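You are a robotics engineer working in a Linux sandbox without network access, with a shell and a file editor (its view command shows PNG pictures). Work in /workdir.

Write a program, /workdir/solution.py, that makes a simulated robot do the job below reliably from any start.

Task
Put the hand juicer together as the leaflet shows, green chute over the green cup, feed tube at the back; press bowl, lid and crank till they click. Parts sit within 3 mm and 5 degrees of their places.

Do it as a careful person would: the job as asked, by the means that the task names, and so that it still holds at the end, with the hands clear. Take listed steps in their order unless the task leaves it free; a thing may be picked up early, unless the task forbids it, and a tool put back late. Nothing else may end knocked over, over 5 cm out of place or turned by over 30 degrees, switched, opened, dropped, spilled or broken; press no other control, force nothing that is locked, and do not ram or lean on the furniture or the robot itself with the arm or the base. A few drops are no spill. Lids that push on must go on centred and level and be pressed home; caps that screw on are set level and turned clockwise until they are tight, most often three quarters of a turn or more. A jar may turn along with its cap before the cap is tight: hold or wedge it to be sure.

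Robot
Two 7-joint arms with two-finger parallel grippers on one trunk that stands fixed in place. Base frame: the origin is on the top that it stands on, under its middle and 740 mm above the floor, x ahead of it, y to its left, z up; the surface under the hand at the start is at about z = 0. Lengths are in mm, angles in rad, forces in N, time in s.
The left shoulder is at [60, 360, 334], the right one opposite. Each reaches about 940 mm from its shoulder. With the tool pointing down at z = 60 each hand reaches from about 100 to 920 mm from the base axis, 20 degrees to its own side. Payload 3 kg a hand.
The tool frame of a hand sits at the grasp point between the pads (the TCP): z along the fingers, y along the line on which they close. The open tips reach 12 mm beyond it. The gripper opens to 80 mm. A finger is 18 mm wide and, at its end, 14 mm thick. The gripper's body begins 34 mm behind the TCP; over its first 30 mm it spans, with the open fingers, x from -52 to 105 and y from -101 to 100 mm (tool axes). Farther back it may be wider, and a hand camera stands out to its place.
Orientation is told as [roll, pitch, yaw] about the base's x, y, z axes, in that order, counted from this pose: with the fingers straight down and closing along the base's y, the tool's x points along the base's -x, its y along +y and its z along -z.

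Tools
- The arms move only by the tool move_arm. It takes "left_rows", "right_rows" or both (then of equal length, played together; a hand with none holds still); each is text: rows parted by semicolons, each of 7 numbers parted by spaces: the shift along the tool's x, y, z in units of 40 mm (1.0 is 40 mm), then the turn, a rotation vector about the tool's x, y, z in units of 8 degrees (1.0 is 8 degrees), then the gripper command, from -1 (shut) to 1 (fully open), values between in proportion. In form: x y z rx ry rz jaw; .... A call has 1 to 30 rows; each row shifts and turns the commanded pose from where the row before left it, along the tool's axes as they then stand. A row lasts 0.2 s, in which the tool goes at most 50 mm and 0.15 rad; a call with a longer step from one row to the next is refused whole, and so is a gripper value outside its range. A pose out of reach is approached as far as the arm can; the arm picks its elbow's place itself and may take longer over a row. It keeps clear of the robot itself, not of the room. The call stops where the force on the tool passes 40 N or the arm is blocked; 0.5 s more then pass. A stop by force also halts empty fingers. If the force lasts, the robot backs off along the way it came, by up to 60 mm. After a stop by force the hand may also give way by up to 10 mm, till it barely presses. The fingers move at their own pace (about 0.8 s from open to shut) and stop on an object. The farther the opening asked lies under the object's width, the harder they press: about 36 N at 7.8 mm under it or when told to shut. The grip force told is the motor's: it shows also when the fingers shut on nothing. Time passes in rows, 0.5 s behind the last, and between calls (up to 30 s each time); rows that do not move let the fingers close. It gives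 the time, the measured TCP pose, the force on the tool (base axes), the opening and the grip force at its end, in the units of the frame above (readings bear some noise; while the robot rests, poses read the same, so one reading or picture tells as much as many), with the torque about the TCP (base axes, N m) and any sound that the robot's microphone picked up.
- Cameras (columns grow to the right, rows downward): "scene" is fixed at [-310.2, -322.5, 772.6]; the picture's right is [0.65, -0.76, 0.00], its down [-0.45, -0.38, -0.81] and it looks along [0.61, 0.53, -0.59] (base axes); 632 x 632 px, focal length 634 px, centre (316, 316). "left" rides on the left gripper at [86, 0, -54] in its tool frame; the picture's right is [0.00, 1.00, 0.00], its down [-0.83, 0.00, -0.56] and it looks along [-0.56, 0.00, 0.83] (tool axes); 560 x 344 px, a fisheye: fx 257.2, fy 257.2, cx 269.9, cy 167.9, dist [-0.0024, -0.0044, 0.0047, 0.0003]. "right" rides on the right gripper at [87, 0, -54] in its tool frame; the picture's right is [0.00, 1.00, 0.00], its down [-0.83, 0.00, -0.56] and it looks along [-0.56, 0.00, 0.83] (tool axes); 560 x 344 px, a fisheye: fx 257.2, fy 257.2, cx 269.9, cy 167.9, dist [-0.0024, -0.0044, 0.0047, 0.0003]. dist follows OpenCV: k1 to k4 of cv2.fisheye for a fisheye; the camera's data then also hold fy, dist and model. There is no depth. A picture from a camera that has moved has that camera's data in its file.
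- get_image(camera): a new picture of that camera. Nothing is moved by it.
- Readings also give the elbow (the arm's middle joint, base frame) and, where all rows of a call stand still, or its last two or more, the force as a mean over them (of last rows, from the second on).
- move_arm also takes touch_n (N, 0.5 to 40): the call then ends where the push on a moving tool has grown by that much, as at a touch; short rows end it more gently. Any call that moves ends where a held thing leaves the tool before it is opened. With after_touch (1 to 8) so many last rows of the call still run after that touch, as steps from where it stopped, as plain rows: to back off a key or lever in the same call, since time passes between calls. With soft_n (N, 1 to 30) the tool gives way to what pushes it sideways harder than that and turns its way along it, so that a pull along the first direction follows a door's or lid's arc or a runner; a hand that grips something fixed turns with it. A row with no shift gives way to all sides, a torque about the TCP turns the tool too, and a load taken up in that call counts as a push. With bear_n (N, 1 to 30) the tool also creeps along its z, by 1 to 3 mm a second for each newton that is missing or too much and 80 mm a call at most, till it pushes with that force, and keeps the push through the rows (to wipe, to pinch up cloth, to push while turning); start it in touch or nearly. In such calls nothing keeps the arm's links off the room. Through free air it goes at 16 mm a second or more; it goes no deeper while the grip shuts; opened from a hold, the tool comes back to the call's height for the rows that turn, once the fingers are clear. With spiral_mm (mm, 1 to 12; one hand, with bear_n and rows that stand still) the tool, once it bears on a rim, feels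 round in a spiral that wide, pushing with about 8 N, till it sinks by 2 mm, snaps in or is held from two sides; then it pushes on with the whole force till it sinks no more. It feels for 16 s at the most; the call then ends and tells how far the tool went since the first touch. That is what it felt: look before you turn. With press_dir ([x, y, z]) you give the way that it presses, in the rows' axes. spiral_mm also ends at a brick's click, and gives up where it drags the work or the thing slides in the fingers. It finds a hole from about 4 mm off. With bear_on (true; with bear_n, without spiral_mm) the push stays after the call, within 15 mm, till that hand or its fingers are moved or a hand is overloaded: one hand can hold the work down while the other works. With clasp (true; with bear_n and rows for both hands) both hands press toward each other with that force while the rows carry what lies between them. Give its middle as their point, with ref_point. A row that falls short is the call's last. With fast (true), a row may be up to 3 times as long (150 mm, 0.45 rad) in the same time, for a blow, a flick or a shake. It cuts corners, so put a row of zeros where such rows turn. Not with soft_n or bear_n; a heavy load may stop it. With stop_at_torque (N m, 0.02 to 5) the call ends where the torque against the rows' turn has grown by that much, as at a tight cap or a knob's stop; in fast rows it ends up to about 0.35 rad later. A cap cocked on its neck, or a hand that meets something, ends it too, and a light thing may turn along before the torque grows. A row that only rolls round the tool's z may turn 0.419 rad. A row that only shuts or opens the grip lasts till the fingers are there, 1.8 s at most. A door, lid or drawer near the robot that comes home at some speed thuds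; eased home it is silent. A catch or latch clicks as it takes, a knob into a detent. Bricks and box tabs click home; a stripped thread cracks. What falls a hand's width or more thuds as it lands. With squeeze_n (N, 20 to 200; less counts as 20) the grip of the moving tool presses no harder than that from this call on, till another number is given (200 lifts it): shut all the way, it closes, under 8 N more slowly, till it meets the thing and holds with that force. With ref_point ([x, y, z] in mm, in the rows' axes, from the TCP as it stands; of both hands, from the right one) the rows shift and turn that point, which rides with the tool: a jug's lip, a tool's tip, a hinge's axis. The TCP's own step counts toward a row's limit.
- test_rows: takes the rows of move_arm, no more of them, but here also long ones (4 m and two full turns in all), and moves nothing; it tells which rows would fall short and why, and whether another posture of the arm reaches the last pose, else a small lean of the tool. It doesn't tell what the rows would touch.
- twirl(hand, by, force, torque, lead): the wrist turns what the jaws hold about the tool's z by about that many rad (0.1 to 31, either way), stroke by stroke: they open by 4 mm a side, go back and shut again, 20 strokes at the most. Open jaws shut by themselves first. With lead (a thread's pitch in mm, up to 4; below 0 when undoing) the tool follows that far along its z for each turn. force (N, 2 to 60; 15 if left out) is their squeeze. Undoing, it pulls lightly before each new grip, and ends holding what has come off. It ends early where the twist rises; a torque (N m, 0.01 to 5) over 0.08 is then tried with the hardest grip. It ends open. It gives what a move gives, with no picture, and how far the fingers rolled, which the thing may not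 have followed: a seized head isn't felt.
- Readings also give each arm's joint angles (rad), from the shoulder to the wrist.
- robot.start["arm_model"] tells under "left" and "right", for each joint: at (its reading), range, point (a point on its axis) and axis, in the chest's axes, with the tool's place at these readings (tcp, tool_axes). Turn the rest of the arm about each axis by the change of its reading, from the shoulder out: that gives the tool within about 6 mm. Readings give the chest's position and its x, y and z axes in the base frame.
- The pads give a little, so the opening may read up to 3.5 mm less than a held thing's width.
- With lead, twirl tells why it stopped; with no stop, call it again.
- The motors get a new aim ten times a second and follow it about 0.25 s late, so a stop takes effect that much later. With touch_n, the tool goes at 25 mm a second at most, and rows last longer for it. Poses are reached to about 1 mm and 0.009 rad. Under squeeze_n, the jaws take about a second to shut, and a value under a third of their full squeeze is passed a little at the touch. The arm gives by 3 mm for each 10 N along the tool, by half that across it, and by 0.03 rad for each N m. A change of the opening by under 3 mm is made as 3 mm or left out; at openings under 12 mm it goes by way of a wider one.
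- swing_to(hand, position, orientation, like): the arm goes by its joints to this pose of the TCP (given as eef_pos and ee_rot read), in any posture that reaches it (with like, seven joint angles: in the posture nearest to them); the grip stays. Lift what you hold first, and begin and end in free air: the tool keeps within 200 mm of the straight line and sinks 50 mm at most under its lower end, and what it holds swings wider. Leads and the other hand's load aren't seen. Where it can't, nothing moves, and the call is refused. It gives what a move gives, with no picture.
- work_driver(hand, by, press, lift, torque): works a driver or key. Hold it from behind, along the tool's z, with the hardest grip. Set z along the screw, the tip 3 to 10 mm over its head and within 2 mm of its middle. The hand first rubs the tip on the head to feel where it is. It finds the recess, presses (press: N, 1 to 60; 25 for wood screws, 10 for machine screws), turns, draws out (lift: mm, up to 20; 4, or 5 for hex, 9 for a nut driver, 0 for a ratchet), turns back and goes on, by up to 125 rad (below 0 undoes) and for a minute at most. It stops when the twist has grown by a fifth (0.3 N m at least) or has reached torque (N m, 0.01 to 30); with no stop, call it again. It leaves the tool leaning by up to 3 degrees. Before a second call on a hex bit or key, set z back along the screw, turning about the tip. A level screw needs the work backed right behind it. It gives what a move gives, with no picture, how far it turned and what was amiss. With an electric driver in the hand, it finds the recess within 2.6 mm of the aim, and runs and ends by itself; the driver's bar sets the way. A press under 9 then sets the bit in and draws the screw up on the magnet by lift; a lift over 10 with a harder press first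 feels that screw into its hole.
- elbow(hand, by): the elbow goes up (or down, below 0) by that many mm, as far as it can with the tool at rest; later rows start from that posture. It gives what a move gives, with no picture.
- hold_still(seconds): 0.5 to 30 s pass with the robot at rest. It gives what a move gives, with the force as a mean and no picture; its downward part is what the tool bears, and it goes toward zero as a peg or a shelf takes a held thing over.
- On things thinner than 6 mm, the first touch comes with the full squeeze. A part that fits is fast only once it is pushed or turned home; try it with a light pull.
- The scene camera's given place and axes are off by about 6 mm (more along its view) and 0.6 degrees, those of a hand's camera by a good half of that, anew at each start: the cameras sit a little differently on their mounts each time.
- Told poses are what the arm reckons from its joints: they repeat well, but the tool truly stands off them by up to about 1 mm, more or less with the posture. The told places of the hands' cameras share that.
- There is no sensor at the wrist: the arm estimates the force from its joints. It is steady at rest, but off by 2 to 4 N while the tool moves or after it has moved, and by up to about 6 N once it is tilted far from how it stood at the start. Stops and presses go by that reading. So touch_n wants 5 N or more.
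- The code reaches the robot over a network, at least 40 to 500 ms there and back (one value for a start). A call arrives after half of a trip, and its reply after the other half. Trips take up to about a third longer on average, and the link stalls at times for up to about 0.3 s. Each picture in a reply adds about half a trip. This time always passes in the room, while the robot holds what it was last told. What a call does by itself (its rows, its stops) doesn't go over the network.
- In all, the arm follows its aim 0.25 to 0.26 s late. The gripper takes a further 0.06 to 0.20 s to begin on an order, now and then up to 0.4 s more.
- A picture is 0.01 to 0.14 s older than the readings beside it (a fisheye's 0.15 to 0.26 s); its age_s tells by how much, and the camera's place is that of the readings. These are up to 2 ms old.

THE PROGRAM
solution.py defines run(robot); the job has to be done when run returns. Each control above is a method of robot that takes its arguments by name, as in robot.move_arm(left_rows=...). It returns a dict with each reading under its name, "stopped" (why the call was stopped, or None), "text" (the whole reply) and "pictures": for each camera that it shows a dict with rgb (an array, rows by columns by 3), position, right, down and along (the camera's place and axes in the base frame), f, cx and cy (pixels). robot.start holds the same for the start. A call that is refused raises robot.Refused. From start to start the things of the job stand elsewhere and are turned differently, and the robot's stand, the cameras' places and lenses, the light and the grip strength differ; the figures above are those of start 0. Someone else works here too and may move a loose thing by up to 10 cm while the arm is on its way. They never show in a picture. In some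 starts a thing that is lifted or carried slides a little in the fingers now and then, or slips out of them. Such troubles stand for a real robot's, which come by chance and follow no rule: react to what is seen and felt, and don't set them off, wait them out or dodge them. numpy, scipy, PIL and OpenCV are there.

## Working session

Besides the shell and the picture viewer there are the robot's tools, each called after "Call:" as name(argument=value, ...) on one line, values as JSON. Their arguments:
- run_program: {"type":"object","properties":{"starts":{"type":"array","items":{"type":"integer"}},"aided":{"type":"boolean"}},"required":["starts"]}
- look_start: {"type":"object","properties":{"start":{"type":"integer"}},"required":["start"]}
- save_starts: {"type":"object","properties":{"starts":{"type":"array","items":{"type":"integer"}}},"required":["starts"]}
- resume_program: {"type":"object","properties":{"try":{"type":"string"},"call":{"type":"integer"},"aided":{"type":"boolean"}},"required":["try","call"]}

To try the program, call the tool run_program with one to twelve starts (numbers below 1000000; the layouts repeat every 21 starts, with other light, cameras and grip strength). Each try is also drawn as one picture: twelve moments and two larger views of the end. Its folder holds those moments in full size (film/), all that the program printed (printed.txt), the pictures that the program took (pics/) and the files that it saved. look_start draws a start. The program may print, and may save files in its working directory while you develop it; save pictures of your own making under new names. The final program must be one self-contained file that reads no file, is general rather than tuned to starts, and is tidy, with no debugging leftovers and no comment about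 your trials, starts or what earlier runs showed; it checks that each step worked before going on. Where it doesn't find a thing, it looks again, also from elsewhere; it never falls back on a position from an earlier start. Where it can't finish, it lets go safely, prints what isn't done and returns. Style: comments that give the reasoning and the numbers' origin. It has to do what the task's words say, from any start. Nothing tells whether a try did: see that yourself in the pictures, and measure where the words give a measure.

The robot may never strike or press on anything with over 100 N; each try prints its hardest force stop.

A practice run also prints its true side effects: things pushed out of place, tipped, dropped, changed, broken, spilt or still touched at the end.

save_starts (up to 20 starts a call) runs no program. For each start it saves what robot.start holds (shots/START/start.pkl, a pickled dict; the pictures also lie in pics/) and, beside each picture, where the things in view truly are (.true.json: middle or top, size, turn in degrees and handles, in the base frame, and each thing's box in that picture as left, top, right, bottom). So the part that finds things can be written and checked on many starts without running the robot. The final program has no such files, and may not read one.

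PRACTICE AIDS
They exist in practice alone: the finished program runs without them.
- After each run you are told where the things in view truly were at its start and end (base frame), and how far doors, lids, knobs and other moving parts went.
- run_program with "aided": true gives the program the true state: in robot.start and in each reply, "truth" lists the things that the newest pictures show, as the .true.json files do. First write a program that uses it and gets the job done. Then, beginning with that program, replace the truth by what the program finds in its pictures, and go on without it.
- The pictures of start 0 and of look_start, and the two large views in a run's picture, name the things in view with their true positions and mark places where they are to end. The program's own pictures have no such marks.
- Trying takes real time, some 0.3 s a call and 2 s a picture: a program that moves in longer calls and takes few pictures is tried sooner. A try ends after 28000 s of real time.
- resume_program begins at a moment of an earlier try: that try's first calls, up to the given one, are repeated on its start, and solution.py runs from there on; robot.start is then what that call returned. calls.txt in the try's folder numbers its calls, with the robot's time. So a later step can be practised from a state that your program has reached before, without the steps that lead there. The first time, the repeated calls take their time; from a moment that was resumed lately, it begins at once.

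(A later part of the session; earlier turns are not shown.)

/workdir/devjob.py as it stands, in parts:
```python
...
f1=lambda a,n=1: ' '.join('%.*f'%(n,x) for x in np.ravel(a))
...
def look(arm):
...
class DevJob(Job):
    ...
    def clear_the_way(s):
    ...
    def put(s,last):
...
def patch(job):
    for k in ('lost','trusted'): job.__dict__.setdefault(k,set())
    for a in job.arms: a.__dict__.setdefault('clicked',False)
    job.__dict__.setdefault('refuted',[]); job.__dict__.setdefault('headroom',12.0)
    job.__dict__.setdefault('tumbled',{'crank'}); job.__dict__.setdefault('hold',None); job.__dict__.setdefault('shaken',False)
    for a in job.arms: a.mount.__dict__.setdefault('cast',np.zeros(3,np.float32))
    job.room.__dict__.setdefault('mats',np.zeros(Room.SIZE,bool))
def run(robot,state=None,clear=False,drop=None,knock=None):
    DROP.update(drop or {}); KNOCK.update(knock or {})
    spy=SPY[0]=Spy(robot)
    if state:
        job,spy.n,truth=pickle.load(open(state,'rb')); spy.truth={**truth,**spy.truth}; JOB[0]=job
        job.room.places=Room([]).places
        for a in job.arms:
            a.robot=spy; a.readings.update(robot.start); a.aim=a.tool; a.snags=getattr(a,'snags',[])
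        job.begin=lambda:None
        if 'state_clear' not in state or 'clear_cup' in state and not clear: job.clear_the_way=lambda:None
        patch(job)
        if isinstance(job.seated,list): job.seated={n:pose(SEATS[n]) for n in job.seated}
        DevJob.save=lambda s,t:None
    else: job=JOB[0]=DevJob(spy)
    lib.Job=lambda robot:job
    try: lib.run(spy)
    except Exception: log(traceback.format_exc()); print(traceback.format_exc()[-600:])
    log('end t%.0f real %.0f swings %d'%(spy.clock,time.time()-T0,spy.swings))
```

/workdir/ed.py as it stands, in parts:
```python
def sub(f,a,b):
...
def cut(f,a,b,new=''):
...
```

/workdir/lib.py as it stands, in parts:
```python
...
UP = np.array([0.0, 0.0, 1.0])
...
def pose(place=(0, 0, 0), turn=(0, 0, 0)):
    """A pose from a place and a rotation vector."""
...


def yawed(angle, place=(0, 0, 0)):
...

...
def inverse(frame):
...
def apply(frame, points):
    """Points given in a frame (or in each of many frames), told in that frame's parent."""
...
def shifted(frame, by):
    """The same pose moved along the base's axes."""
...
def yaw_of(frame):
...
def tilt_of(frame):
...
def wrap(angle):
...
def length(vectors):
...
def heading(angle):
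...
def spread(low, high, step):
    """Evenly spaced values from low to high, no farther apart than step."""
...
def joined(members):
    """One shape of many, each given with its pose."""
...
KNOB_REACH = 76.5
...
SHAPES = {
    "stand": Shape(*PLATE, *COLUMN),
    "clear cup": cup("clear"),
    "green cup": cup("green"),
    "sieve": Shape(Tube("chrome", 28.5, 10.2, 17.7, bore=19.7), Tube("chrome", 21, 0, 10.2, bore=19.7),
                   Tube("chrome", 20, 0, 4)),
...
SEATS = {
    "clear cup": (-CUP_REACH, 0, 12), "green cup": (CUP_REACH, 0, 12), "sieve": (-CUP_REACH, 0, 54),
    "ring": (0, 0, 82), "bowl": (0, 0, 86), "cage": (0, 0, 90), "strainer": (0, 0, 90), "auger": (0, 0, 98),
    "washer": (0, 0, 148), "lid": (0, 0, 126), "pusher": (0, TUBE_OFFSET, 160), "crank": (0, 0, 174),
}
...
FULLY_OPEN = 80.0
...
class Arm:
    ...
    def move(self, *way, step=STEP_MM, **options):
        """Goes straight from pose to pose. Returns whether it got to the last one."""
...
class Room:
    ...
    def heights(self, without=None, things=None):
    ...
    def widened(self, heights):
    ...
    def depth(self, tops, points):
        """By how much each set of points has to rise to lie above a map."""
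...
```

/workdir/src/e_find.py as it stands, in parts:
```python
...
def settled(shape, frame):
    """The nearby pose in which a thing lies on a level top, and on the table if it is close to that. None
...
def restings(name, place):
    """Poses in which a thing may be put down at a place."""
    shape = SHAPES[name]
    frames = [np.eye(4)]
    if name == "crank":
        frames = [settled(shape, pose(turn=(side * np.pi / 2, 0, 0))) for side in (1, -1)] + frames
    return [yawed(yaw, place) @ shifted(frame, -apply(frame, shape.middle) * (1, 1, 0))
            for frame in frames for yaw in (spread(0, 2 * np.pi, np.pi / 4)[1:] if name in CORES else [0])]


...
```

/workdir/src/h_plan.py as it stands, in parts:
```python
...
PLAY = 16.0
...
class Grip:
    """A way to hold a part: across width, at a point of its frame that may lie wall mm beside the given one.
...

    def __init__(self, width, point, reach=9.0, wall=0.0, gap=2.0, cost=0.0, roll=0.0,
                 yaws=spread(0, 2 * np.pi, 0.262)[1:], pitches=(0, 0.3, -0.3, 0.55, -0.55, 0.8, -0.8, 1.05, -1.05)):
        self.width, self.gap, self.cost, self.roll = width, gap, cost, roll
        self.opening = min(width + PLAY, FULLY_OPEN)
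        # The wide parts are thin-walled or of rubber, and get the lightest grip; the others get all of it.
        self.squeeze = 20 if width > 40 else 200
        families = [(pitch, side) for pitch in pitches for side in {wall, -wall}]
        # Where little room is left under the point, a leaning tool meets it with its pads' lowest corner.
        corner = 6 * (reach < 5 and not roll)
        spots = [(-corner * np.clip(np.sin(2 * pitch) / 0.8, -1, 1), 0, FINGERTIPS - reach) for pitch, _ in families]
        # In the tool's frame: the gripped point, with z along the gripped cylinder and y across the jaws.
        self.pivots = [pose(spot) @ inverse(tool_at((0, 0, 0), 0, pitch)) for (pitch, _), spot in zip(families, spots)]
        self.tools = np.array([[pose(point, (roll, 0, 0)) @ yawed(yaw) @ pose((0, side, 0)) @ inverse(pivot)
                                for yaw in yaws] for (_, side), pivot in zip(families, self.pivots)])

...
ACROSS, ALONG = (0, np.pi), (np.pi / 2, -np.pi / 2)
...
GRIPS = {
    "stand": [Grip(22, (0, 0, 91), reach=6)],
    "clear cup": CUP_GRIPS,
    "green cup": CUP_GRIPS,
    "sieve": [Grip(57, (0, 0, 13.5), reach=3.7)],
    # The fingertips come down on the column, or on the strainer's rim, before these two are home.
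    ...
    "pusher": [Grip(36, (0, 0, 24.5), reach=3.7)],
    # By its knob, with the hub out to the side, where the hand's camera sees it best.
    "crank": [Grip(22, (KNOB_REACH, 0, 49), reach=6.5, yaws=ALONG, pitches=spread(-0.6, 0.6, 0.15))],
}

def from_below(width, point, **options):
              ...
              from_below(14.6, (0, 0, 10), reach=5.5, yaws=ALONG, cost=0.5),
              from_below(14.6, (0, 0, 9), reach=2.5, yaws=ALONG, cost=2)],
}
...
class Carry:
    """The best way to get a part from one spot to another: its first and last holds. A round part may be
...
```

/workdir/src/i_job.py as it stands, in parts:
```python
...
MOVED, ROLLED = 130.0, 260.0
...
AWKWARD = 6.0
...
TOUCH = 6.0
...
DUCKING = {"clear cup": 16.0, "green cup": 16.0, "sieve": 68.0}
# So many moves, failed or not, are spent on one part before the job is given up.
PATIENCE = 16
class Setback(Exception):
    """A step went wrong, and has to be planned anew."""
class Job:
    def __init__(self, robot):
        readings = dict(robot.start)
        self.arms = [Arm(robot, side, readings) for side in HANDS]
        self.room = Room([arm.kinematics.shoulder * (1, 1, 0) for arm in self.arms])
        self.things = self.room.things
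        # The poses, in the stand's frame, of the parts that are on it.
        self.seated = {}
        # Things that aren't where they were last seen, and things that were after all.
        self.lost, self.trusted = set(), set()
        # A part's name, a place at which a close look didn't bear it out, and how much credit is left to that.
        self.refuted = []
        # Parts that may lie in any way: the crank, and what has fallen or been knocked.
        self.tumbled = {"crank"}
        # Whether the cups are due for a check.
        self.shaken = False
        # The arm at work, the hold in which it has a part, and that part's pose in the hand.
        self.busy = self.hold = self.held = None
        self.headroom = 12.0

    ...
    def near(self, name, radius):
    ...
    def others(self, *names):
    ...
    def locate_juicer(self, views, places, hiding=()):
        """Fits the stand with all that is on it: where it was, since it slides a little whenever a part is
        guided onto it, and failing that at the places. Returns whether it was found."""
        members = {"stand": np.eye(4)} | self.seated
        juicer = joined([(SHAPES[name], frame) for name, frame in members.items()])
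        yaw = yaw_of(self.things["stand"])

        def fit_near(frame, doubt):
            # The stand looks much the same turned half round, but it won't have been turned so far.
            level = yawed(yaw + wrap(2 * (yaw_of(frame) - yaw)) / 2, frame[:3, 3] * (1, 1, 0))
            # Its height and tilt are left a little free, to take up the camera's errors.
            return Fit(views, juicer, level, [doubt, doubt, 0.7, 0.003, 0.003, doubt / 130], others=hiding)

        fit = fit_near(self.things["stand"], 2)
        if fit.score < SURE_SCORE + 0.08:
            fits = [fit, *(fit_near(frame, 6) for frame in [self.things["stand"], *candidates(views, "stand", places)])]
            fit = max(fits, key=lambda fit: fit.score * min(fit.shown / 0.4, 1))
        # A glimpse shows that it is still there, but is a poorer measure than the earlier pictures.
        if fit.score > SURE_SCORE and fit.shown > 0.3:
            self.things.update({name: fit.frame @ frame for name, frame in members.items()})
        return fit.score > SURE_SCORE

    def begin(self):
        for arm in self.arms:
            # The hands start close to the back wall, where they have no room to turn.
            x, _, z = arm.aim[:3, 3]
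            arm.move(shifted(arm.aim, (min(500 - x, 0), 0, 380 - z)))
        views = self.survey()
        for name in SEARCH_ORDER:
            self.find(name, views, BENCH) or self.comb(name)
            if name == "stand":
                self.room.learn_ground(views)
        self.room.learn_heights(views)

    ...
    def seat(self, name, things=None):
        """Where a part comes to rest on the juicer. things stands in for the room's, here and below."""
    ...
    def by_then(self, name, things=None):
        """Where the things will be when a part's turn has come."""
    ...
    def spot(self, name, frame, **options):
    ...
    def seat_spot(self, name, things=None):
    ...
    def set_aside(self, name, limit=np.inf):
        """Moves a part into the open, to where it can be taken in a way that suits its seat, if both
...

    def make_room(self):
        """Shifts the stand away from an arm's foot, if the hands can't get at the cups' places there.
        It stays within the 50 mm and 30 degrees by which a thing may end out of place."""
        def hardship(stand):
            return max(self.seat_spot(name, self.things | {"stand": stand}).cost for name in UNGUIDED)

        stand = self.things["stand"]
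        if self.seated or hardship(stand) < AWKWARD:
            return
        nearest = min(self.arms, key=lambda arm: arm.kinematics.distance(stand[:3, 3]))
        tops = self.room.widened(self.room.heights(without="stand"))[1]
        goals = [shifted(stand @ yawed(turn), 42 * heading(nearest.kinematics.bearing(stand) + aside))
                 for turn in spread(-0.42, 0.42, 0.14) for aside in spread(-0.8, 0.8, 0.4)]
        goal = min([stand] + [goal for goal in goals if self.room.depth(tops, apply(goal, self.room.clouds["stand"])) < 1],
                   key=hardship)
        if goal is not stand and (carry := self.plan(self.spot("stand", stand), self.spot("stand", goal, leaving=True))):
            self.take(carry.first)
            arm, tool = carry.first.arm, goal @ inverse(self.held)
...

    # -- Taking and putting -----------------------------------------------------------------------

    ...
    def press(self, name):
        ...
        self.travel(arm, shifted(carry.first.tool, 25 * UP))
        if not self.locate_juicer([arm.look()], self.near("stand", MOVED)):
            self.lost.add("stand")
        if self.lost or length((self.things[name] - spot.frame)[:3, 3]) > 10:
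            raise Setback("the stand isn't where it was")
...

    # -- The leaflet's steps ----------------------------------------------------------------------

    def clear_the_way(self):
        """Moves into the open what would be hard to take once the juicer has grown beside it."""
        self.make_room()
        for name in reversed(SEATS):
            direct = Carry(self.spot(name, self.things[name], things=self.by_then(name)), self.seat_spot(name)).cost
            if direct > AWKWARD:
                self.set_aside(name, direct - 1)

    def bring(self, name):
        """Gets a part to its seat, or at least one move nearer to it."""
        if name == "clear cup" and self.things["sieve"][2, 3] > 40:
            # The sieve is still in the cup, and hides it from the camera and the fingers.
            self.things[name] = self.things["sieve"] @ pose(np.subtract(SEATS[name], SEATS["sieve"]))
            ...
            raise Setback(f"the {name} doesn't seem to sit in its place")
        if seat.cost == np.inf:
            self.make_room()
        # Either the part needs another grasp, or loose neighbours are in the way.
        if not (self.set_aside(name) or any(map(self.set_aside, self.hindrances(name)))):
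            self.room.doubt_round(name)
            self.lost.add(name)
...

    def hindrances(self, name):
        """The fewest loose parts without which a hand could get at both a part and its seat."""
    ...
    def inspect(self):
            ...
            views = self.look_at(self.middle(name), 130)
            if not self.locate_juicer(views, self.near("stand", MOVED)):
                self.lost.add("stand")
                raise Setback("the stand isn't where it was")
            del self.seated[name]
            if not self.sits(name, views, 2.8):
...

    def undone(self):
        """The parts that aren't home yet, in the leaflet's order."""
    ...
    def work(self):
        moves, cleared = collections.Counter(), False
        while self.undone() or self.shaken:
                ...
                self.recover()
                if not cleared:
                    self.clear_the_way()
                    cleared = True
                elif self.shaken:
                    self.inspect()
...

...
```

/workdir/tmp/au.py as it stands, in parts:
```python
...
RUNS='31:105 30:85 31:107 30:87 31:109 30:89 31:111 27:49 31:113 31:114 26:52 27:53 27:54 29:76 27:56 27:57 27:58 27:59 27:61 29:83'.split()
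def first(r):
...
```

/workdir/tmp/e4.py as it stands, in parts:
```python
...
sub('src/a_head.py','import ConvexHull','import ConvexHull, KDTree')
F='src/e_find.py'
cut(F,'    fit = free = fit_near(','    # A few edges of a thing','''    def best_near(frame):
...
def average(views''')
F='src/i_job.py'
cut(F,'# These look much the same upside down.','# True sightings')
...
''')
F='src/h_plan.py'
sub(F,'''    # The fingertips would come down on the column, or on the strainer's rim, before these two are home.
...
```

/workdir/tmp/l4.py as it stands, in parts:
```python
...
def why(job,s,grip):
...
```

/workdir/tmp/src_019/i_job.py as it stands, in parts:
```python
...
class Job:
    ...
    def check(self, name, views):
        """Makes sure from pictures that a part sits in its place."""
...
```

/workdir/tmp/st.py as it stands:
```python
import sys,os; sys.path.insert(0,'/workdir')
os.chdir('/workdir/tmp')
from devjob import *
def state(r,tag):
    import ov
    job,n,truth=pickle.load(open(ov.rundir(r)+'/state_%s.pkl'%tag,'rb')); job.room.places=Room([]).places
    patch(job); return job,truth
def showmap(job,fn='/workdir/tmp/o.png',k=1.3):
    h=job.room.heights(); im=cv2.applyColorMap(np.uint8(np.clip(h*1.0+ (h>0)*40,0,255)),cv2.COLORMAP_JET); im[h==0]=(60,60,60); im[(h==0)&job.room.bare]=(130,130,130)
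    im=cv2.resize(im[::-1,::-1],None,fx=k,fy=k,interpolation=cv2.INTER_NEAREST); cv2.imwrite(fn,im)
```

```bash
cd /workdir; cp -r src tmp/src_031; python3 - <<'E'
from ed import *
J='src/i_job.py'
cut(J,'    def make_room(self):','    # -- Taking and putting','''    def with_stand(self, stand):
        """The poses of the juicer's pieces, with the stand at a given pose."""
        return {"stand": stand} | {name: stand @ frame for name, frame in self.seated.items()}

    def hardship(self, names, stand):
        """How hard the juicer alone, with its stand at a given pose, makes it to get at parts and at their
        seats. A seat counts double, as a part can be taken in more ways than it can be put."""
        juicer = self.with_stand(stand)
        return sum(min(self.spot(name, self.things[name], things=juicer).cost + 2 * self.seat_spot(name, juicer).cost,
                       4 * AWKWARD) for name in names)

    def make_room(self, name):
        """Shifts the stand, if that helps a part along and its spindle is still free to lift it by.
        Returns whether it did."""
        if "bowl" in self.seated:
            return False
        stand = self.things["stand"]
        home, rest = stand @ inverse(self.strayed), self.things.keys() - self.with_stand(stand).keys()
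        tops = self.room.widened(self.room.heights(things={other: self.things[other] for other in rest}))[1]
        goals = [shifted(home @ yawed(turn), STRAY_MM * heading(bearing))
                 for turn in spread(-STRAY_RAD, STRAY_RAD, 0.21) for bearing in spread(0, 2 * np.pi, 0.8)[1:]]
        goals = [goal for goal in goals if self.room.depth(tops, apply(goal, self.room.clouds["stand"])) < 1]
        # What helps this part mustn't block the others.
        goals = sorted(goals, key=lambda goal: self.hardship([name], goal))[:6]
        goal = min([stand, *goals], key=lambda goal: self.hardship(self.undone(), goal) + 2 * (goal is not stand))
        stop = self.spot("stand", goal, leaving=True, things=self.things | self.with_stand(goal))
        if goal is stand or not (carry := self.plan(self.spot("stand", stand), stop)):
            return False
        self.take(carry.first)
        arm, tool = carry.first.arm, goal @ inverse(self.held)
        arm.move(shifted(arm.aim, 12 * UP), shifted(tool, 12 * UP), step=3)
        arm.move(shifted(tool, -3 * UP), step=2, touch_n=TOUCH)
        self.let_go()
        self.strayed = inverse(home) @ goal
        self.things.update(self.with_stand(self.things["stand"]))
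        self.cleared = False
        self.check_stand([arm.look()])
        return True

''')
cut(J,'    def clear_the_way(self):','    def bring(self','''    def clear_the_way(self):
        """Sees to it that no part will be hard to take or to put once the juicer has grown."""
        for name in self.undone():
            if self.hardship([name], self.things["stand"]) > AWKWARD + 1:
                self.make_room(name)
        for name in reversed(self.undone()):
            direct = Carry(self.spot(name, self.things[name], things=self.by_then(name)), self.seat_spot(name)).cost
            if direct > AWKWARD:
                self.set_aside(name, direct - 1)
        self.cleared = True

''')
sub(J,'''        if seat.cost == np.inf:
            self.make_room()
        # Either the part needs another grasp, or loose neighbours are in the way.
        if not (self.set_aside(name) or any(map(self.set_aside, self.hindrances(name)))):
''','''        # The seat is out of reach, or the part needs another grasp, or something is in the hand's way.
        if not (seat.cost > AWKWARD and self.make_room(name) or self.set_aside(name)
                or any(map(self.set_aside, self.hindrances(name))) or self.make_room(name)):
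''')
sub(J,"moves, cleared = collections.Counter(), False","moves = collections.Counter()")
sub(J,'''                if not cleared:
                    self.clear_the_way()
                    cleared = True
''','''                if not self.cleared:
                    self.clear_the_way()
''')
sub(J,'''        # Whether the cups are due for a check.
        self.shaken = False
''','''        # Whether the way has been cleared, and whether the cups are due for a check.
        self.cleared = self.shaken = False
        # By how much the stand has been shifted, in its own frame.
        self.strayed = np.eye(4)
''')
sub(J,'''# So many moves, failed''','''# A thing may end 50 mm and 30 degrees out of place. The stand is shifted by this much at the most, since
# it also creeps by up to 5 mm as the parts go on.
STRAY_MM, STRAY_RAD = 40.0, 0.42
# So many moves, failed''')
sub(J,'''        members = {"stand": np.eye(4)} | self.seated
        juicer = joined([(SHAPES[name], frame) for name, frame in members.items()])
''','''        juicer = joined([(SHAPES[name], frame) for name, frame in self.with_stand(np.eye(4)).items()])
''')
sub(J,"self.things.update({name: fit.frame @ frame for name, frame in members.items()})","self.things.update(self.with_stand(fit.frame))")
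sub(J,'''    def begin(self):''','''    def check_stand(self, views):
        if not self.locate_juicer(views, self.near("stand", MOVED)):
            self.lost.add("stand")
            raise Setback("the stand isn't where it was")

    def begin(self):''')
sub(J,'''            if not self.locate_juicer(views, self.near("stand", MOVED)):
                self.lost.add("stand")
                raise Setback("the stand isn't where it was")
            del self''','''            self.check_stand(views)
            del self''')
cut(J,'''        if not self.locate_juicer([arm.look()], self.near("stand", MOVED)):
            self.lost.add("stand")
        if self.lost or''','    # -- The leaflet','''        self.check_stand([arm.look()])
        if length((self.things[name] - spot.frame)[:3, 3]) > 10:
            raise Setback("the stand has moved")
        tool = self.things[name] @ carry.first.local
        # These clips take about 20 N and lock where they are as they snap, so a brisk push seats them deepest.
        # The late stop adds some 15 N to it. At 3 mm for each 10 N, the arm's give is part of the way.
        for force, step in ((22, 5), (33, 1.5)):
            arm.move(shifted(tool, 6 * UP))
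            arm.move(shifted(tool, -24 * UP), touch_n=force, step=step)
            arm.move(shifted(tool, 6 * UP))
            if any(arm.clicked for arm in self.arms):
                self.seated[name][2, 3] = SEATS[name][2]
                return
        raise Setback(f"the {name} doesn't click")

''')
P='src/h_plan.py'
sub(P,'"stand": [Grip(22, (0, 0, 91), reach=6)],','"stand": [Grip(22, (0, 0, 92.5), reach=5.5)],')
sub('devjob.py',"job.__dict__.setdefault('shaken',False)","job.__dict__.setdefault('shaken',False); job.__dict__.setdefault('cleared',False); job.__dict__.setdefault('strayed',np.eye(4))")
sub('devjob.py',"job.clear_the_way=lambda:None\n","job.cleared=True\n")
E
python3 build.py
cat > tmp/pj.py <<'E'
"""paper run: plans the whole job from a state without a robot"""
from au import *
class Paper(Job):
    out=None
    def within_reach(s,h): s.busy=h.arm; return True
    def recover(s): s.lost.clear()
    def confirm(s,*a): pass
    def check_stand(s,v): pass
    def inspect(s): s.shaken=False
    def take(s,h): s.hold=h; s.held=inverse(h.local); s.out.append('[stand]')
    def let_go(s): s.things['stand']=s.goal; s.hold=None
    def plan(s,a,b):
        c=super().plan(a,b)
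        if c and a.name=='stand': s.goal=b.frame; s.out.append('SHIFT %s %.2f'%(f1((b.frame-a.frame)[:2,3],0),wrap(yaw_of(b.frame)-yaw_of(a.frame))))
        return c
    def carry_out(s,c):
        n=c.first.name; s.things[n]=c.last.spot.frame
        if not c.last.spot.is_seat: s.out.append('(%s>%s %.1f)'%(n,f1(c.last.spot.frame[:2,3],0),c.cost))
        elif c.cost>4 or c.passed: s.out.append('%s %.1f%s'%(n[:5],c.cost,'R'*bool(c.passed)))
    def sits(s,n,*a): s.seated[n]=pose(SEATS[n]); return True
    def look_at(s,*a): return []
def paper(job):
    job.__class__=Paper; job.out=[]; job.cleared=False
    for a in job.arms: a.look=lambda:None; a.move=lambda *a,**k:True
    lib.PATIENCE=4; lib.print=lambda *a:job.out.append('!'+a[0][16:])
    try: job.work()
    except Setback as e: job.out.append('FAILED')
    return ' '.join(job.out)
def one(r):
    job,truth=first(r); t=time.time(); o=paper(job)
    return '%2d %s %.0fs '%(int(r.split(':')[1])%21,r,time.time()-t)+o
if __name__=='__main__':
    from multiprocessing import Pool
    cv2.setNumThreads(1)
    with Pool(2) as p:
        for l in p.imap(one,sys.argv[1:] or RUNS): print(l,flush=True)
E
cd tmp; export OMP_NUM_THREADS=1 OPENBLAS_NUM_THREADS=1; timeout 570 python3 pj.py 31:105 31:111 31:114 29:76 27:53 27:54
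```

```text
 0 31:105 56s ! there is no way to take the crank. ! there is no way to take the crank. ! there is no way to take the crank. ! there is no way to take the crank. FAILED
 6 31:111 153s SHIFT 40 0 -0.42 [stand] clear 5.6 sieve 5.3 ring 4.6
 9 31:114 105s sieve 5.4 (crank>415 285 4.4)
13 29:76 45s pushe 5.1 crank 5.0R
11 27:53 48s crank 4.1R
12 27:54 49s crank 4.2R
```

```bash
cd /workdir/tmp; cat > l7.py <<'E'
from l4 import *
from au import first
job,truth=first('31:105'); S=job.things['stand']; F=job.things['crank']
print('no stand',job.spot('crank',F,things={'crank':F}).cost)
s=job.spot('crank',F,things={'crank':F})
for g in s.fallen_grips: why(job,s,g)
rest={n:f for n,f in job.things.items() if n!='stand'}
tops=job.room.widened(job.room.heights(things=rest))[1]
for turn in (-0.42,0,0.42):
    print(turn,[ '%.0f/%.1f'%(job.room.depth(tops,apply(g,job.room.clouds['stand'])),job.spot('crank',F,things={'stand':g}).cost) for g in [shifted(S@yawed(turn),40*heading(b)) for b in spread(0,2*np.pi,0.8)[1:]]])
E
python3 l7.py
```

```text
no stand 2.7767736524180755
left
  -   -   -   -   -   -   -   - fha  fh  fh  fh  fh  fh   f   f   f   f   k   k   k   k   k   k   k   -   -   -   -   -   -   -   -   -   -   -
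  -   -   -   -   -   -   -   -   -   -  fh   k   k   k   k   k   k   f   f   f   f  fh  fh  fh  fh  fh  fh   -   -   -   -   -   -   -   -   -
right
  -   -   -   -   -   -   -   - fha  fh  fh  fh  fh  fh   f   f   f   f   f  fh  fh  fh  fh  fh fha   -   -   -   -   -   -   -   -   -   -   -
  -   -   -   -   -   -   -   -   -   -   k   k   k   k   k  fh   f   f   f   f   f  fh  fh  fh  fh  fh  fh   -   -   -   -   -   -   -   -   -
left
  -   -   -   -   -   -   -   - fha  fh  fh  fh  fh  fh   f   4   4   5   k   k   k   k   k   k   k   -   -   -   -   -   -   -   -   -   -   -
  -   -   -   -   -   -   -   -   -   -  fh   k   k   k   k   k   k   4   3   3   f  fh  fh  fh  fh  fh  fh   -   -   -   -   -   -   -   -   -
right
  -   -   -   -   -   -   -   - fha  fh  fh  fh  fh  fh   f   3   3   3   3   h   h  fh  fh  fh fha   -   -   -   -   -   -   -   -   -   -   -
  -   -   -   -   -   -   -   -   -   -   k   k   k   k   k   h   6   5   5   5   f  fh  fh  fh  fh  fh  fh   -   -   -   -   -   -   -   -   -
left
  k   k   f   f   f   f  fh  fh fha fha   -   -   -   -   -   -   -
  -   -   -   -   -   -   - fha fha  fh  fh  fh   f   f   f   f  fh
right
 fh  fh   f   f   f   f  fh   k   k   k   -   -   -   -   -   -   -
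  -   -   -   -   -   -   -   k   k   k  fh  fh   f   f   f   f  fh
left
  k   k   6   f   f   f  fh  fh fha fha   -   -   -   -   -   -   -
  -   -   -   -   -   -   - fha fha  fh  fh  fh   f   f   4   f  fh
right
 fh  fh   3   f   f   f  fh   k   k   k   -   -   -   -   -   -   -
  -   -   -   -   -   -   -   k   k   k  fh  fh   f   f   3   f  fh
-0.42 ['2/3.0', '2/3.0', '2/2.8', '2/2.8', '53/2.9', '53/inf', '26/inf', '25/inf']
0 ['22/inf', '2/3.1', '2/2.8', '2/2.8', '53/2.9', '53/inf', '26/inf', '28/inf']
0.42 ['26/inf', '26/inf', '2/2.8', '2/2.8', '53/2.9', '28/inf', '29/inf', '29/inf']
```

```bash
cd /workdir; python3 - <<'E'
from ed import *
J='src/i_job.py'
sub(J,'''        goals = [shifted(home @ yawed(turn), STRAY_MM * heading(bearing))
''','''        goals = [yawed(yaw_of(home) + turn, home[:3, 3] * (1, 1, 0) + STRAY_MM * heading(bearing))
''')
P='src/h_plan.py'
sub(P,'''              from_below(14.6, (0, 0, 9), reach=2.5, yaws=ALONG, cost=2)],''','''              from_below(14.6, (0, 0, 9), reach=2.5, yaws=ALONG, cost=2),
              from_below(22, (KNOB_REACH, 0, 49), reach=5, yaws=ALONG, cost=1)],''')
E
python3 build.py; cd tmp; export OMP_NUM_THREADS=1 OPENBLAS_NUM_THREADS=1; timeout 570 python3 pj.py 31:105 30:85 31:107 30:87 31:109 30:89 27:49 31:113 27:56 27:57 27:58 27:59 27:61 29:83
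```

```text
 0 31:105 189s SHIFT -28 28 0.00 [stand] (crank>459 377 5.0)
 1 30:85 81s (crank>183 -9 3.9)
 2 31:107 44s crank 3.6R
 3 30:87 46s crank 4.7R
 4 31:109 43s auger 4.7 crank 3.7R
 5 30:89 38s 
 7 27:49 46s crank 4.2R
 8 31:113 34s 
14 27:56 39s crank 3.4R
15 27:57 37s 
16 27:58 34s 
17 27:59 39s crank 4.5R
19 27:61 39s crank 4.0R
20 29:83 47s crank 4.1R
```

```bash
cd /workdir; python3 - <<'E'
from ed import *
P='src/h_plan.py'
sub(P,"gap=2.0, cost=0.0, roll=0.0,\n","gap=2.0, cost=0.0, roll=0.0, play=PLAY,\n")
sub(P,"min(width + PLAY, FULLY_OPEN)","min(width + play, FULLY_OPEN)")
sub(P,'''    # By its knob, with the hub out to the side, where the hand's camera sees it best.
    "crank": [Grip(22, (KNOB_REACH, 0, 49), reach=6.5, yaws=ALONG, pitches=spread(-0.6, 0.6, 0.15))],
''','''    # By its knob, with the hub out to the side, where the hand's camera sees it best. Stood on its hub, it
    # tips by 17 degrees, and the fingers need more play to come down past the leaning knob.
    "crank": [Grip(22, (KNOB_REACH, 0, 49), reach=6.5, yaws=ALONG, pitches=spread(-0.6, 0.6, 0.15), play=play, cost=cost)
              for play, cost in ((PLAY, 0), (30, 0.5))],
''')
sub('src/e_find.py','''    frames = [np.eye(4)]
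    if name == "crank":
        frames = [settled(shape, pose(turn=(side * np.pi / 2, 0, 0))) for side in (1, -1)] + frames
''','''    # The crank lies on either side, or stands on its hub and the end of its arm.
    turns = [(np.pi / 2, 0, 0), (-np.pi / 2, 0, 0), (0, 0.3, 0)] if name == "crank" else [(0, 0, 0)]
    frames = [settled(shape, pose(turn=turn)) for turn in turns]
''')
E
python3 build.py; cd tmp; export OMP_NUM_THREADS=1 OPENBLAS_NUM_THREADS=1; python3 - <<'E'
from l4 import *
for n in SEATS: print(n,[ (round(tilt_of(f),3),round(f[2,3],1)) for f in restings(n,np.array([300,0,0.]))[::8]])
import glob
print(sorted(glob.glob('/workdir/runs/031_start114/state_crank*')))
job,truth=state('31:114','crank'); F=job.things['crank']; print(tilt_of(F),F[:3,3]); s=job.spot('crank',F)
for g in GRIPS['crank']: why(job,s,g)
print(Carry(s,job.seat_spot('crank')).cost)
E
timeout 500 python3 pj.py 31:105 30:85 31:114 27:54
```

```text
clear cup [(np.float64(0.0), np.float64(0.0))]
green cup [(np.float64(0.0), np.float64(0.0))]
sieve [(np.float64(0.0), np.float64(0.0))]
ring [(np.float64(0.0), np.float64(0.0))]
bowl [(np.float64(0.0), np.float64(0.0))]
cage [(np.float64(0.0), np.float64(0.0))]
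strainer [(np.float64(0.0), np.float64(0.0))]
auger [(np.float64(0.0), np.float64(0.0))]
washer [(np.float64(0.0), np.float64(0.0))]
lid [(np.float64(0.0), np.float64(0.0))]
pusher [(np.float64(0.0), np.float64(-1.4))]
crank [(np.float64(1.571), np.float64(7.3)), (np.float64(1.571), np.float64(7.3)), (np.float64(0.305), np.float64(2.2))]
['/workdir/runs/031_start114/state_crank.pkl', '/workdir/runs/031_start114/state_crank764.pkl', '/workdir/runs/031_start114/state_crank772.pkl', '/workdir/runs/031_start114/state_crank780.pkl', '/workdir/runs/031_start114/state_crank788.pkl', '/workdir/runs/031_start114/state_crank796.pkl', '/workdir/runs/031_start114/state_crank804.pkl', '/workdir/runs/031_start114/state_crank812.pkl', '/workdir/runs/031_start114/state_crank820.pkl', '/workdir/runs/031_start114/state_crank828.pkl', '/workdir/runs/031_start114/state_crank836.pkl', '/workdir/runs/031_start114/state_crank844.pkl', '/workdir/runs/031_start114/state_crank852.pkl', '/workdir/runs/031_start114/state_crank860.pkl', '/workdir/runs/031_start114/state_crank868.pkl', '/workdir/runs/031_start114/state_crank876.pkl']
0.3033061786718055 [405.03 293.08   4.64]
left
  f   h   h   h   h   h   h   h  fh
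 fh   h   h   h   h   h   h   h   h
right
 fa  ha  ha   h   h   h   h   k   k
  k   k   h   h   h   h  ha  ha  ha
left
  4   h   h   h   h   h   h   h   h
  h   h   h   h   h   h   h   h   h
right
  a  ha  ha   h   h   h   h   k   k
  k   k   h   h   h   h  ha  ha  ha
6.846974669797609
 0 31:105 268s SHIFT -28 28 0.00 [stand] (crank>499 306 3.1) crank 3.4R
 1 30:85 118s (crank>229 -60 2.9) crank 3.4R
 9 31:114 146s sieve 5.4 (crank>443 305 4.6)
12 27:54 66s crank 4.2R
```

```bash
cd /workdir; cp tmp/wrapper.py solution.py; cat solution.py
```

```text
import sys; sys.path.insert(0,'/workdir')
import devjob
def run(robot): devjob.run(robot)
```

Call:
run_program(starts=[126,132,135,136,144,131], aided=true)

```text
start 126: the program ran to its end; ended at 779 s after 631 calls; force stops 0; side effects: none; picture: runs/034_start126/film.png
truly, at the start (base frame, mm): juicer stand middle [348.0, 175.0, 58.0], turned -90.0 degrees; clear juice cup middle [305.0, -2.0, 26.0], turned -87.0 degrees; green pulp cup middle [560.0, -84.0, 26.0], turned -16.0 degrees; pip sieve middle [117.0, 126.0, 9.0], turned 28.0 degrees; orange sealing ring middle [478.0, 215.0, 20.0], turned -90.0 degrees; green wiper cage middle [215.0, 345.0, 26.0], turned 159.0 degrees; steel strainer middle [148.0, 245.0, 31.0], turned 5.0 degrees; brown auger middle [205.0, 27.0, 48.0], turned 101.0 degrees; white thrust washer middle [478.0, 140.0, 20.0], turned -90.0 degrees; green pusher middle [361.0, -93.0, 16.0], turned -68.0 degrees; juicing bowl middle [523.0, 485.0, 23.0], turned -97.0 degrees; juicer lid middle [375.0, 440.0, 26.0], turned -115.0 degrees; crank middle [431.0, 99.0, 14.0], turned -70.0 degrees; black cartridge middle [441.0, 610.0, 44.0], turned -90.0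 degrees; leaflet middle [642.0, 175.0, 133.0], turned -90.0 degrees; swan-neck spout middle [426.0, 688.0, 79.0], turned -90.0 degrees
truly, at the end (base frame, mm): juicer stand middle [348.0, 175.0, 58.0], turned -90.0 degrees; clear juice cup middle [348.0, 262.0, 38.0], turned 48.0 degrees; green pulp cup middle [348.0, 89.0, 38.0], turned 89.0 degrees; pip sieve middle [348.0, 261.0, 63.0], turned 73.0 degrees; green wiper cage middle [349.0, 175.0, 116.0], turned -138.0 degrees; steel strainer middle [348.0, 174.0, 121.0], turned 110.0 degrees; brown auger middle [348.0, 175.0, 146.0], turned 161.0 degrees; green pusher middle [376.0, 175.0, 176.0], turned 36.0 degrees; juicing bowl middle [348.0, 173.0, 109.0], turned -90.0 degrees; juicer lid middle [348.0, 175.0, 152.0], turned -89.0 degrees; crank middle [349.0, 134.0, 204.0], turned -89.0 degrees; leaflet middle [642.0, -450.0, 133.0], turned -90.0 degrees; swivel spout middle [473.0, -489.0, 45.0], turned 180.0 degrees
Trying again, as the ring lies otherwise than it seemed.
Trying again, as the hand didn't get down to the strainer.

start 132: the program ran to its end; ended at 946 s after 588 calls; force stops 0; side effects: none; picture: runs/034_start132/film.png
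truly, at the start (base frame, mm): juicer stand middle [287.0, 402.0, 58.0], turned -18.0 degrees; clear juice cup middle [355.0, 206.0, 26.0], turned 64.0 degrees; green pulp cup middle [390.0, 104.0, 26.0], turned -78.0 degrees; pip sieve middle [92.0, 144.0, 9.0], turned -38.0 degrees; orange sealing ring middle [493.0, 413.0, 20.0], turned -92.0 degrees; green wiper cage middle [184.0, 605.0, 26.0], turned -56.0 degrees; steel strainer middle [284.0, 551.0, 31.0], turned 177.0 degrees; brown auger middle [203.0, 225.0, 48.0], turned 59.0 degrees; white thrust washer middle [490.0, 338.0, 20.0], turned -92.0 degrees; green pusher middle [522.0, 89.0, 16.0], turned 94.0 degrees; juicing bowl middle [491.0, 654.0, 23.0], turned -179.0 degrees; juicer lid middle [349.0, 690.0, 26.0], turned -96.0 degrees; crank middle [486.0, 227.0, 39.0], turned -92.0 degrees; large white ring middle [458.0, 22.0, 20.0], turned -90.0 degrees; large white ring middle [458.0, -42.0, 20.0], turned -90.0 degrees; small white ring middle [393.0, 22.0, 20.0], turned -90.0 degrees
truly, at the end (base frame, mm): juicer stand middle [327.0, 399.0, 58.0], turned -43.0 degrees; clear juice cup middle [264.0, 456.0, 38.0], turned 158.0 degrees; green pulp cup middle [391.0, 341.0, 38.0], turned -1.0 degrees; pip sieve middle [264.0, 456.0, 63.0], turned 39.0 degrees; green wiper cage middle [326.0, 399.0, 116.0], turned -118.0 degrees; steel strainer middle [327.0, 399.0, 121.0], turned 134.0 degrees; brown auger middle [327.0, 398.0, 146.0], turned 62.0 degrees; green pusher middle [346.0, 419.0, 176.0], turned 81.0 degrees; juicing bowl middle [328.0, 397.0, 109.0], turned -43.0 degrees; juicer lid middle [327.0, 399.0, 152.0], turned -42.0 degrees; crank middle [358.0, 371.0, 204.0], turned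 -42.0 degrees; swivel spout middle [473.0, -289.0, 45.0], turned 180.0 degrees; valve shroud middle [428.0, -445.0, 23.0], turned -90.0 degrees; leaflet middle [642.0, -250.0, 133.0], turned -90.0 degrees
Trying again, as the stand isn't where it was.

start 135: the program ran to its end; ended at 829 s after 616 calls; force stops 0; side effects: none; picture: runs/034_start135/film.png
truly, at the start (base frame, mm): juicer stand middle [319.0, 65.0, 58.0], turned -89.0 degrees; clear juice cup middle [292.0, -132.0, 26.0], turned -78.0 degrees; green pulp cup middle [416.0, -202.0, 26.0], turned -97.0 degrees; pip sieve middle [142.0, -251.0, 9.0], turned 92.0 degrees; orange sealing ring middle [481.0, 121.0, 20.0], turned -90.0 degrees; green wiper cage middle [117.0, 205.0, 26.0], turned -81.0 degrees; steel strainer middle [365.0, 370.0, 31.0], turned 20.0 degrees; brown auger middle [123.0, -49.0, 48.0], turned -67.0 degrees; white thrust washer middle [481.0, 46.0, 20.0], turned -90.0 degrees; green pusher middle [532.0, -219.0, 16.0], turned 177.0 degrees; juicing bowl middle [343.0, 255.0, 23.0], turned 175.0 degrees; juicer lid middle [146.0, 85.0, 26.0], turned -2.0 degrees; crank middle [465.0, 11.0, 18.0], turned -4.0 degrees; large white ring middle [458.0, -278.0, 20.0], turned -90.0 degrees; leaflet middle [643.0, 62.0, 133.0], turned -88.0 degrees; large white ring middle [458.0, -342.0, 20.0], turned -90.0 degrees
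truly, at the end (base frame, mm): juicer stand middle [319.0, 65.0, 58.0], turned -89.0 degrees; clear juice cup middle [319.0, 152.0, 38.0], turned -63.0 degrees; green pulp cup middle [321.0, -21.0, 38.0], turned -125.0 degrees; pip sieve middle [318.0, 152.0, 63.0], turned 108.0 degrees; green wiper cage middle [319.0, 66.0, 116.0], turned -79.0 degrees; steel strainer middle [320.0, 65.0, 121.0], turned 66.0 degrees; brown auger middle [319.0, 64.0, 146.0], turned -36.0 degrees; green pusher middle [346.0, 65.0, 176.0], turned 104.0 degrees; juicing bowl middle [319.0, 63.0, 109.0], turned -89.0 degrees; juicer lid middle [319.0, 65.0, 152.0], turned -89.0 degrees; crank middle [320.0, 24.0, 204.0], turned -89.0 degrees; leaflet middle [642.0, -550.0, 133.0], turned -90.0 degrees; large white ring middle [458.0, -342.0, 20.0], turned -90.0 degrees; small white ring middle [393.0, -342.0, 20.0], turned -90.0 degrees
Trying again, as the ring doesn't seem to sit in its place.
Trying again, as the ring lies otherwise than it seemed.

start 136: the program ran to its end; ended at 1301 s after 964 calls; force stops 0; side effects: none; picture: runs/034_start136/film.png
truly, at the start (base frame, mm): juicer stand middle [331.0, 315.0, 58.0], turned -100.0 degrees; clear juice cup middle [372.0, 123.0, 26.0], turned -93.0 degrees; green pulp cup middle [354.0, 0.0, 26.0], turned 165.0 degrees; pip sieve middle [197.0, 33.0, 9.0], turned -20.0 degrees; orange sealing ring middle [458.0, 327.0, 20.0], turned -88.0 degrees; green wiper cage middle [118.0, 476.0, 26.0], turned -78.0 degrees; steel strainer middle [137.0, 206.0, 31.0], turned -169.0 degrees; brown auger middle [258.0, 110.0, 48.0], turned -16.0 degrees; white thrust washer middle [461.0, 253.0, 20.0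], turned -88.0 degrees; green pusher middle [592.0, -29.0, 16.0], turned 72.0 degrees; juicing bowl middle [477.0, 514.0, 23.0], turned -85.0 degrees; juicer lid middle [346.0, 540.0, 26.0], turned 4.0 degrees; crank middle [464.0, 141.0, 39.0], turned -88.0 degrees; leaflet middle [642.0, -350.0, 133.0], turned -90.0 degrees; swivel spout middle [473.0, -389.0, 45.0], turned 180.0 degrees; grey spout rest middle [473.0, -380.0, 23.0], turned -90.0 degrees
truly, at the end (base frame, mm): juicer stand middle [331.0, 315.0, 58.0], turned -100.0 degrees; clear juice cup middle [346.0, 401.0, 38.0], turned 48.0 degrees; green pulp cup middle [316.0, 231.0, 38.0], turned -145.0 degrees; pip sieve middle [346.0, 401.0, 63.0], turned 165.0 degrees; green wiper cage middle [330.0, 315.0, 116.0], turned -100.0 degrees; steel strainer middle [330.0, 314.0, 121.0], turned 121.0 degrees; brown auger middle [331.0, 315.0, 146.0], turned -56.0 degrees; green pusher middle [358.0, 311.0, 176.0], turned -164.0 degrees; juicing bowl middle [330.0, 313.0, 109.0], turned -100.0 degrees; juicer lid middle [331.0, 315.0, 152.0], turned -100.0 degrees; crank middle [322.0, 275.0, 204.0], turned -102.0 degrees; swivel spout middle [473.0, -389.0, 45.0], turned 180.0 degrees; leaflet middle [642.0, -350.0, 133.0], turned -90.0 degrees
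Trying again, as the stand isn't where it was.
The sieve has been knocked out of place.
Trying again, as the clear cup isn't where it was.
Trying again, as the clear cup lies otherwise than it seemed.
Trying again, as the grip on the clear cup failed.
Trying again, as the clear cup has moved.
Trying again, as there is no way to take the clear cup.
Trying again, as the clear cup has moved.
Trying again, as there is no way to take the clear cup.
Trying again, as the clear cup has moved.
Trying again, as the clear cup has moved.
Trying again, as the clear cup has moved.
Trying again, as the clear cup has moved.
Trying again, as the clear cup lies otherwise than it seemed.
Trying again, as the clear cup has moved.
Trying again, as there is no way to take the clear cup.
Stopped, as the clear cup has been tried too often. Not done: clear cup, sieve.

start 144: the program ran to its end; ended at 1181 s after 738 calls; force stops 0; side effects: none; picture: runs/034_start144/film.png
truly, at the start (base frame, mm): juicer stand middle [336.0, 68.0, 58.0], turned -89.0 degrees; clear juice cup middle [243.0, -129.0, 26.0], turned -56.0 degrees; green pulp cup middle [356.0, -200.0, 26.0], turned -93.0 degrees; pip sieve middle [391.0, -118.0, 9.0], turned 16.0 degrees; orange sealing ring middle [478.0, 115.0, 20.0], turned -90.0 degrees; green wiper cage middle [182.0, 287.0, 26.0], turned 68.0 degrees; brown auger middle [216.0, -37.0, 48.0], turned 128.0 degrees; white thrust washer middle [478.0, 40.0, 20.0], turned -90.0 degrees; green pusher middle [456.0, -207.0, 16.0], turned -77.0 degrees; juicing bowl middle [464.0, 247.0, 23.0], turned -87.0 degrees; juicer lid middle [342.0, 283.0, 26.0], turned 115.0 degrees; crank middle [478.0, -43.0, 25.0], turned -13.0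 degrees; leaflet middle [637.0, 58.0, 133.0], turned -90.0 degrees; leaflet middle [642.0, -550.0, 133.0], turned -90.0 degrees; large white ring middle [458.0, -342.0, 20.0], turned -90.0 degrees; large white ring middle [458.0, -278.0, 20.0], turned -90.0 degrees
truly, at the end (base frame, mm): juicer stand middle [336.0, 68.0, 58.0], turned -89.0 degrees; clear juice cup middle [334.0, 154.0, 38.0], turned -55.0 degrees; green pulp cup middle [337.0, -17.0, 38.0], turned 163.0 degrees; pip sieve middle [334.0, 153.0, 63.0], turned 168.0 degrees; green wiper cage middle [335.0, 67.0, 116.0], turned 53.0 degrees; steel strainer middle [335.0, 68.0, 121.0], turned 148.0 degrees; brown auger middle [336.0, 68.0, 146.0], turned 40.0 degrees; white thrust washer middle [336.0, 68.0, 150.0], turned 162.0 degrees; green pusher middle [363.0, 69.0, 176.0], turned 29.0 degrees; juicing bowl middle [336.0, 66.0, 109.0], turned -89.0 degrees; juicer lid middle [336.0, 68.0, 152.0], turned -88.0 degrees; crank middle [478.0, -43.0, 25.0], turned -13.0 degrees; leaflet middle [642.0, -550.0, 133.0], turned -90.0 degrees; large white ring middle [458.0, -342.0, 20.0], turned -90.0 degrees; small white ring middle [393.0, -342.0, 20.0], turned -90.0 degrees
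Trying again, as the hand didn't get down to the cage.
Trying again, as the hand didn't get down to the cage.
Trying again, as the hand didn't get down to the cage.
Trying again, as the cage doesn't go down into its place.
Trying again, as the hand didn't get down to the cage.
Trying again, as the lid has moved.
Trying again, as there is no way to take the crank.
Trying again, as there is no way to take the crank.
Trying again, as there is no way to take the crank.
Trying again, as there is no way to take the crank.
Trying again, as there is no way to take the crank.
Trying again, as there is no way to take the crank.
Trying again, as there is no way to take the crank.
Trying again, as there is no way to take the crank.
Trying again, as there is no way to take the crank.
Trying again, as there is no way to take the crank.
Trying again, as there is no way to take the crank.
Trying again, as there is no way to take the crank.
Trying again, as there is no way to take the crank.
Trying again, as there is no way to take the crank.
Trying again, as there is no way to take the crank.
Trying again, as there is no way to take the crank.
Stopped, as the crank has been tried too often. Not done: crank.

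start 131: the program ran to its end; ended at 655 s after 484 calls; force stops 0; side effects: none; picture: runs/034_start131/film.png
truly, at the start (base frame, mm): juicer stand middle [351.0, 78.0, 58.0], turned -89.0 degrees; clear juice cup middle [361.0, -99.0, 26.0], turned -80.0 degrees; green pulp cup middle [452.0, -195.0, 26.0], turned -135.0 degrees; pip sieve middle [168.0, 39.0, 9.0], turned -98.0 degrees; orange sealing ring middle [491.0, 167.0, 20.0], turned -97.0 degrees; green wiper cage middle [199.0, 304.0, 26.0], turned 136.0 degrees; steel strainer middle [225.0, 150.0, 31.0], turned 167.0 degrees; brown auger middle [253.0, 54.0, 48.0], turned 156.0 degrees; white thrust washer middle [483.0, 92.0, 20.0], turned -97.0 degrees; green pusher middle [176.0, -52.0, 16.0], turned -105.0 degrees; juicing bowl middle [509.0, 394.0, 23.0], turned 80.0 degrees; juicer lid middle [348.0, 327.0, 26.0], turned -68.0 degrees; crank middle [470.0, -18.0, 39.0], turned -97.0 degrees; leaflet middle [647.0, 57.0, 133.0], turned -89.0 degrees; large white ring middle [458.0, -278.0, 20.0], turned -90.0 degrees; blue draining board middle [478.0, 53.0, 14.0], turned -97.0 degrees
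truly, at the end (base frame, mm): juicer stand middle [351.0, 78.0, 58.0], turned -89.0 degrees; clear juice cup middle [350.0, 163.0, 38.0], turned -49.0 degrees; green pulp cup middle [351.0, -8.0, 38.0], turned -134.0 degrees; pip sieve middle [349.0, 163.0, 63.0], turned 128.0 degrees; orange sealing ring middle [350.0, 78.0, 84.0], turned 25.0 degrees; green wiper cage middle [350.0, 77.0, 116.0], turned 31.0 degrees; steel strainer middle [350.0, 77.0, 121.0], turned 123.0 degrees; brown auger middle [350.0, 77.0, 146.0], turned 173.0 degrees; white thrust washer middle [350.0, 77.0, 150.0], turned -33.0 degrees; green pusher middle [377.0, 77.0, 178.0], turned -148.0 degrees; juicing bowl middle [351.0, 76.0, 109.0], turned -89.0 degrees; juicer lid middle [350.0, 78.0, 154.0], turned -89.0 degrees; crank middle [352.0, 36.0, 204.0], turned -88.0 degrees; leaflet middle [642.0, -550.0, 133.0], turned -90.0 degrees; large white ring middle [458.0, -342.0, 20.0], turned -90.0 degrees; small white ring middle [393.0, -342.0, 20.0], turned -90.0 degrees
```

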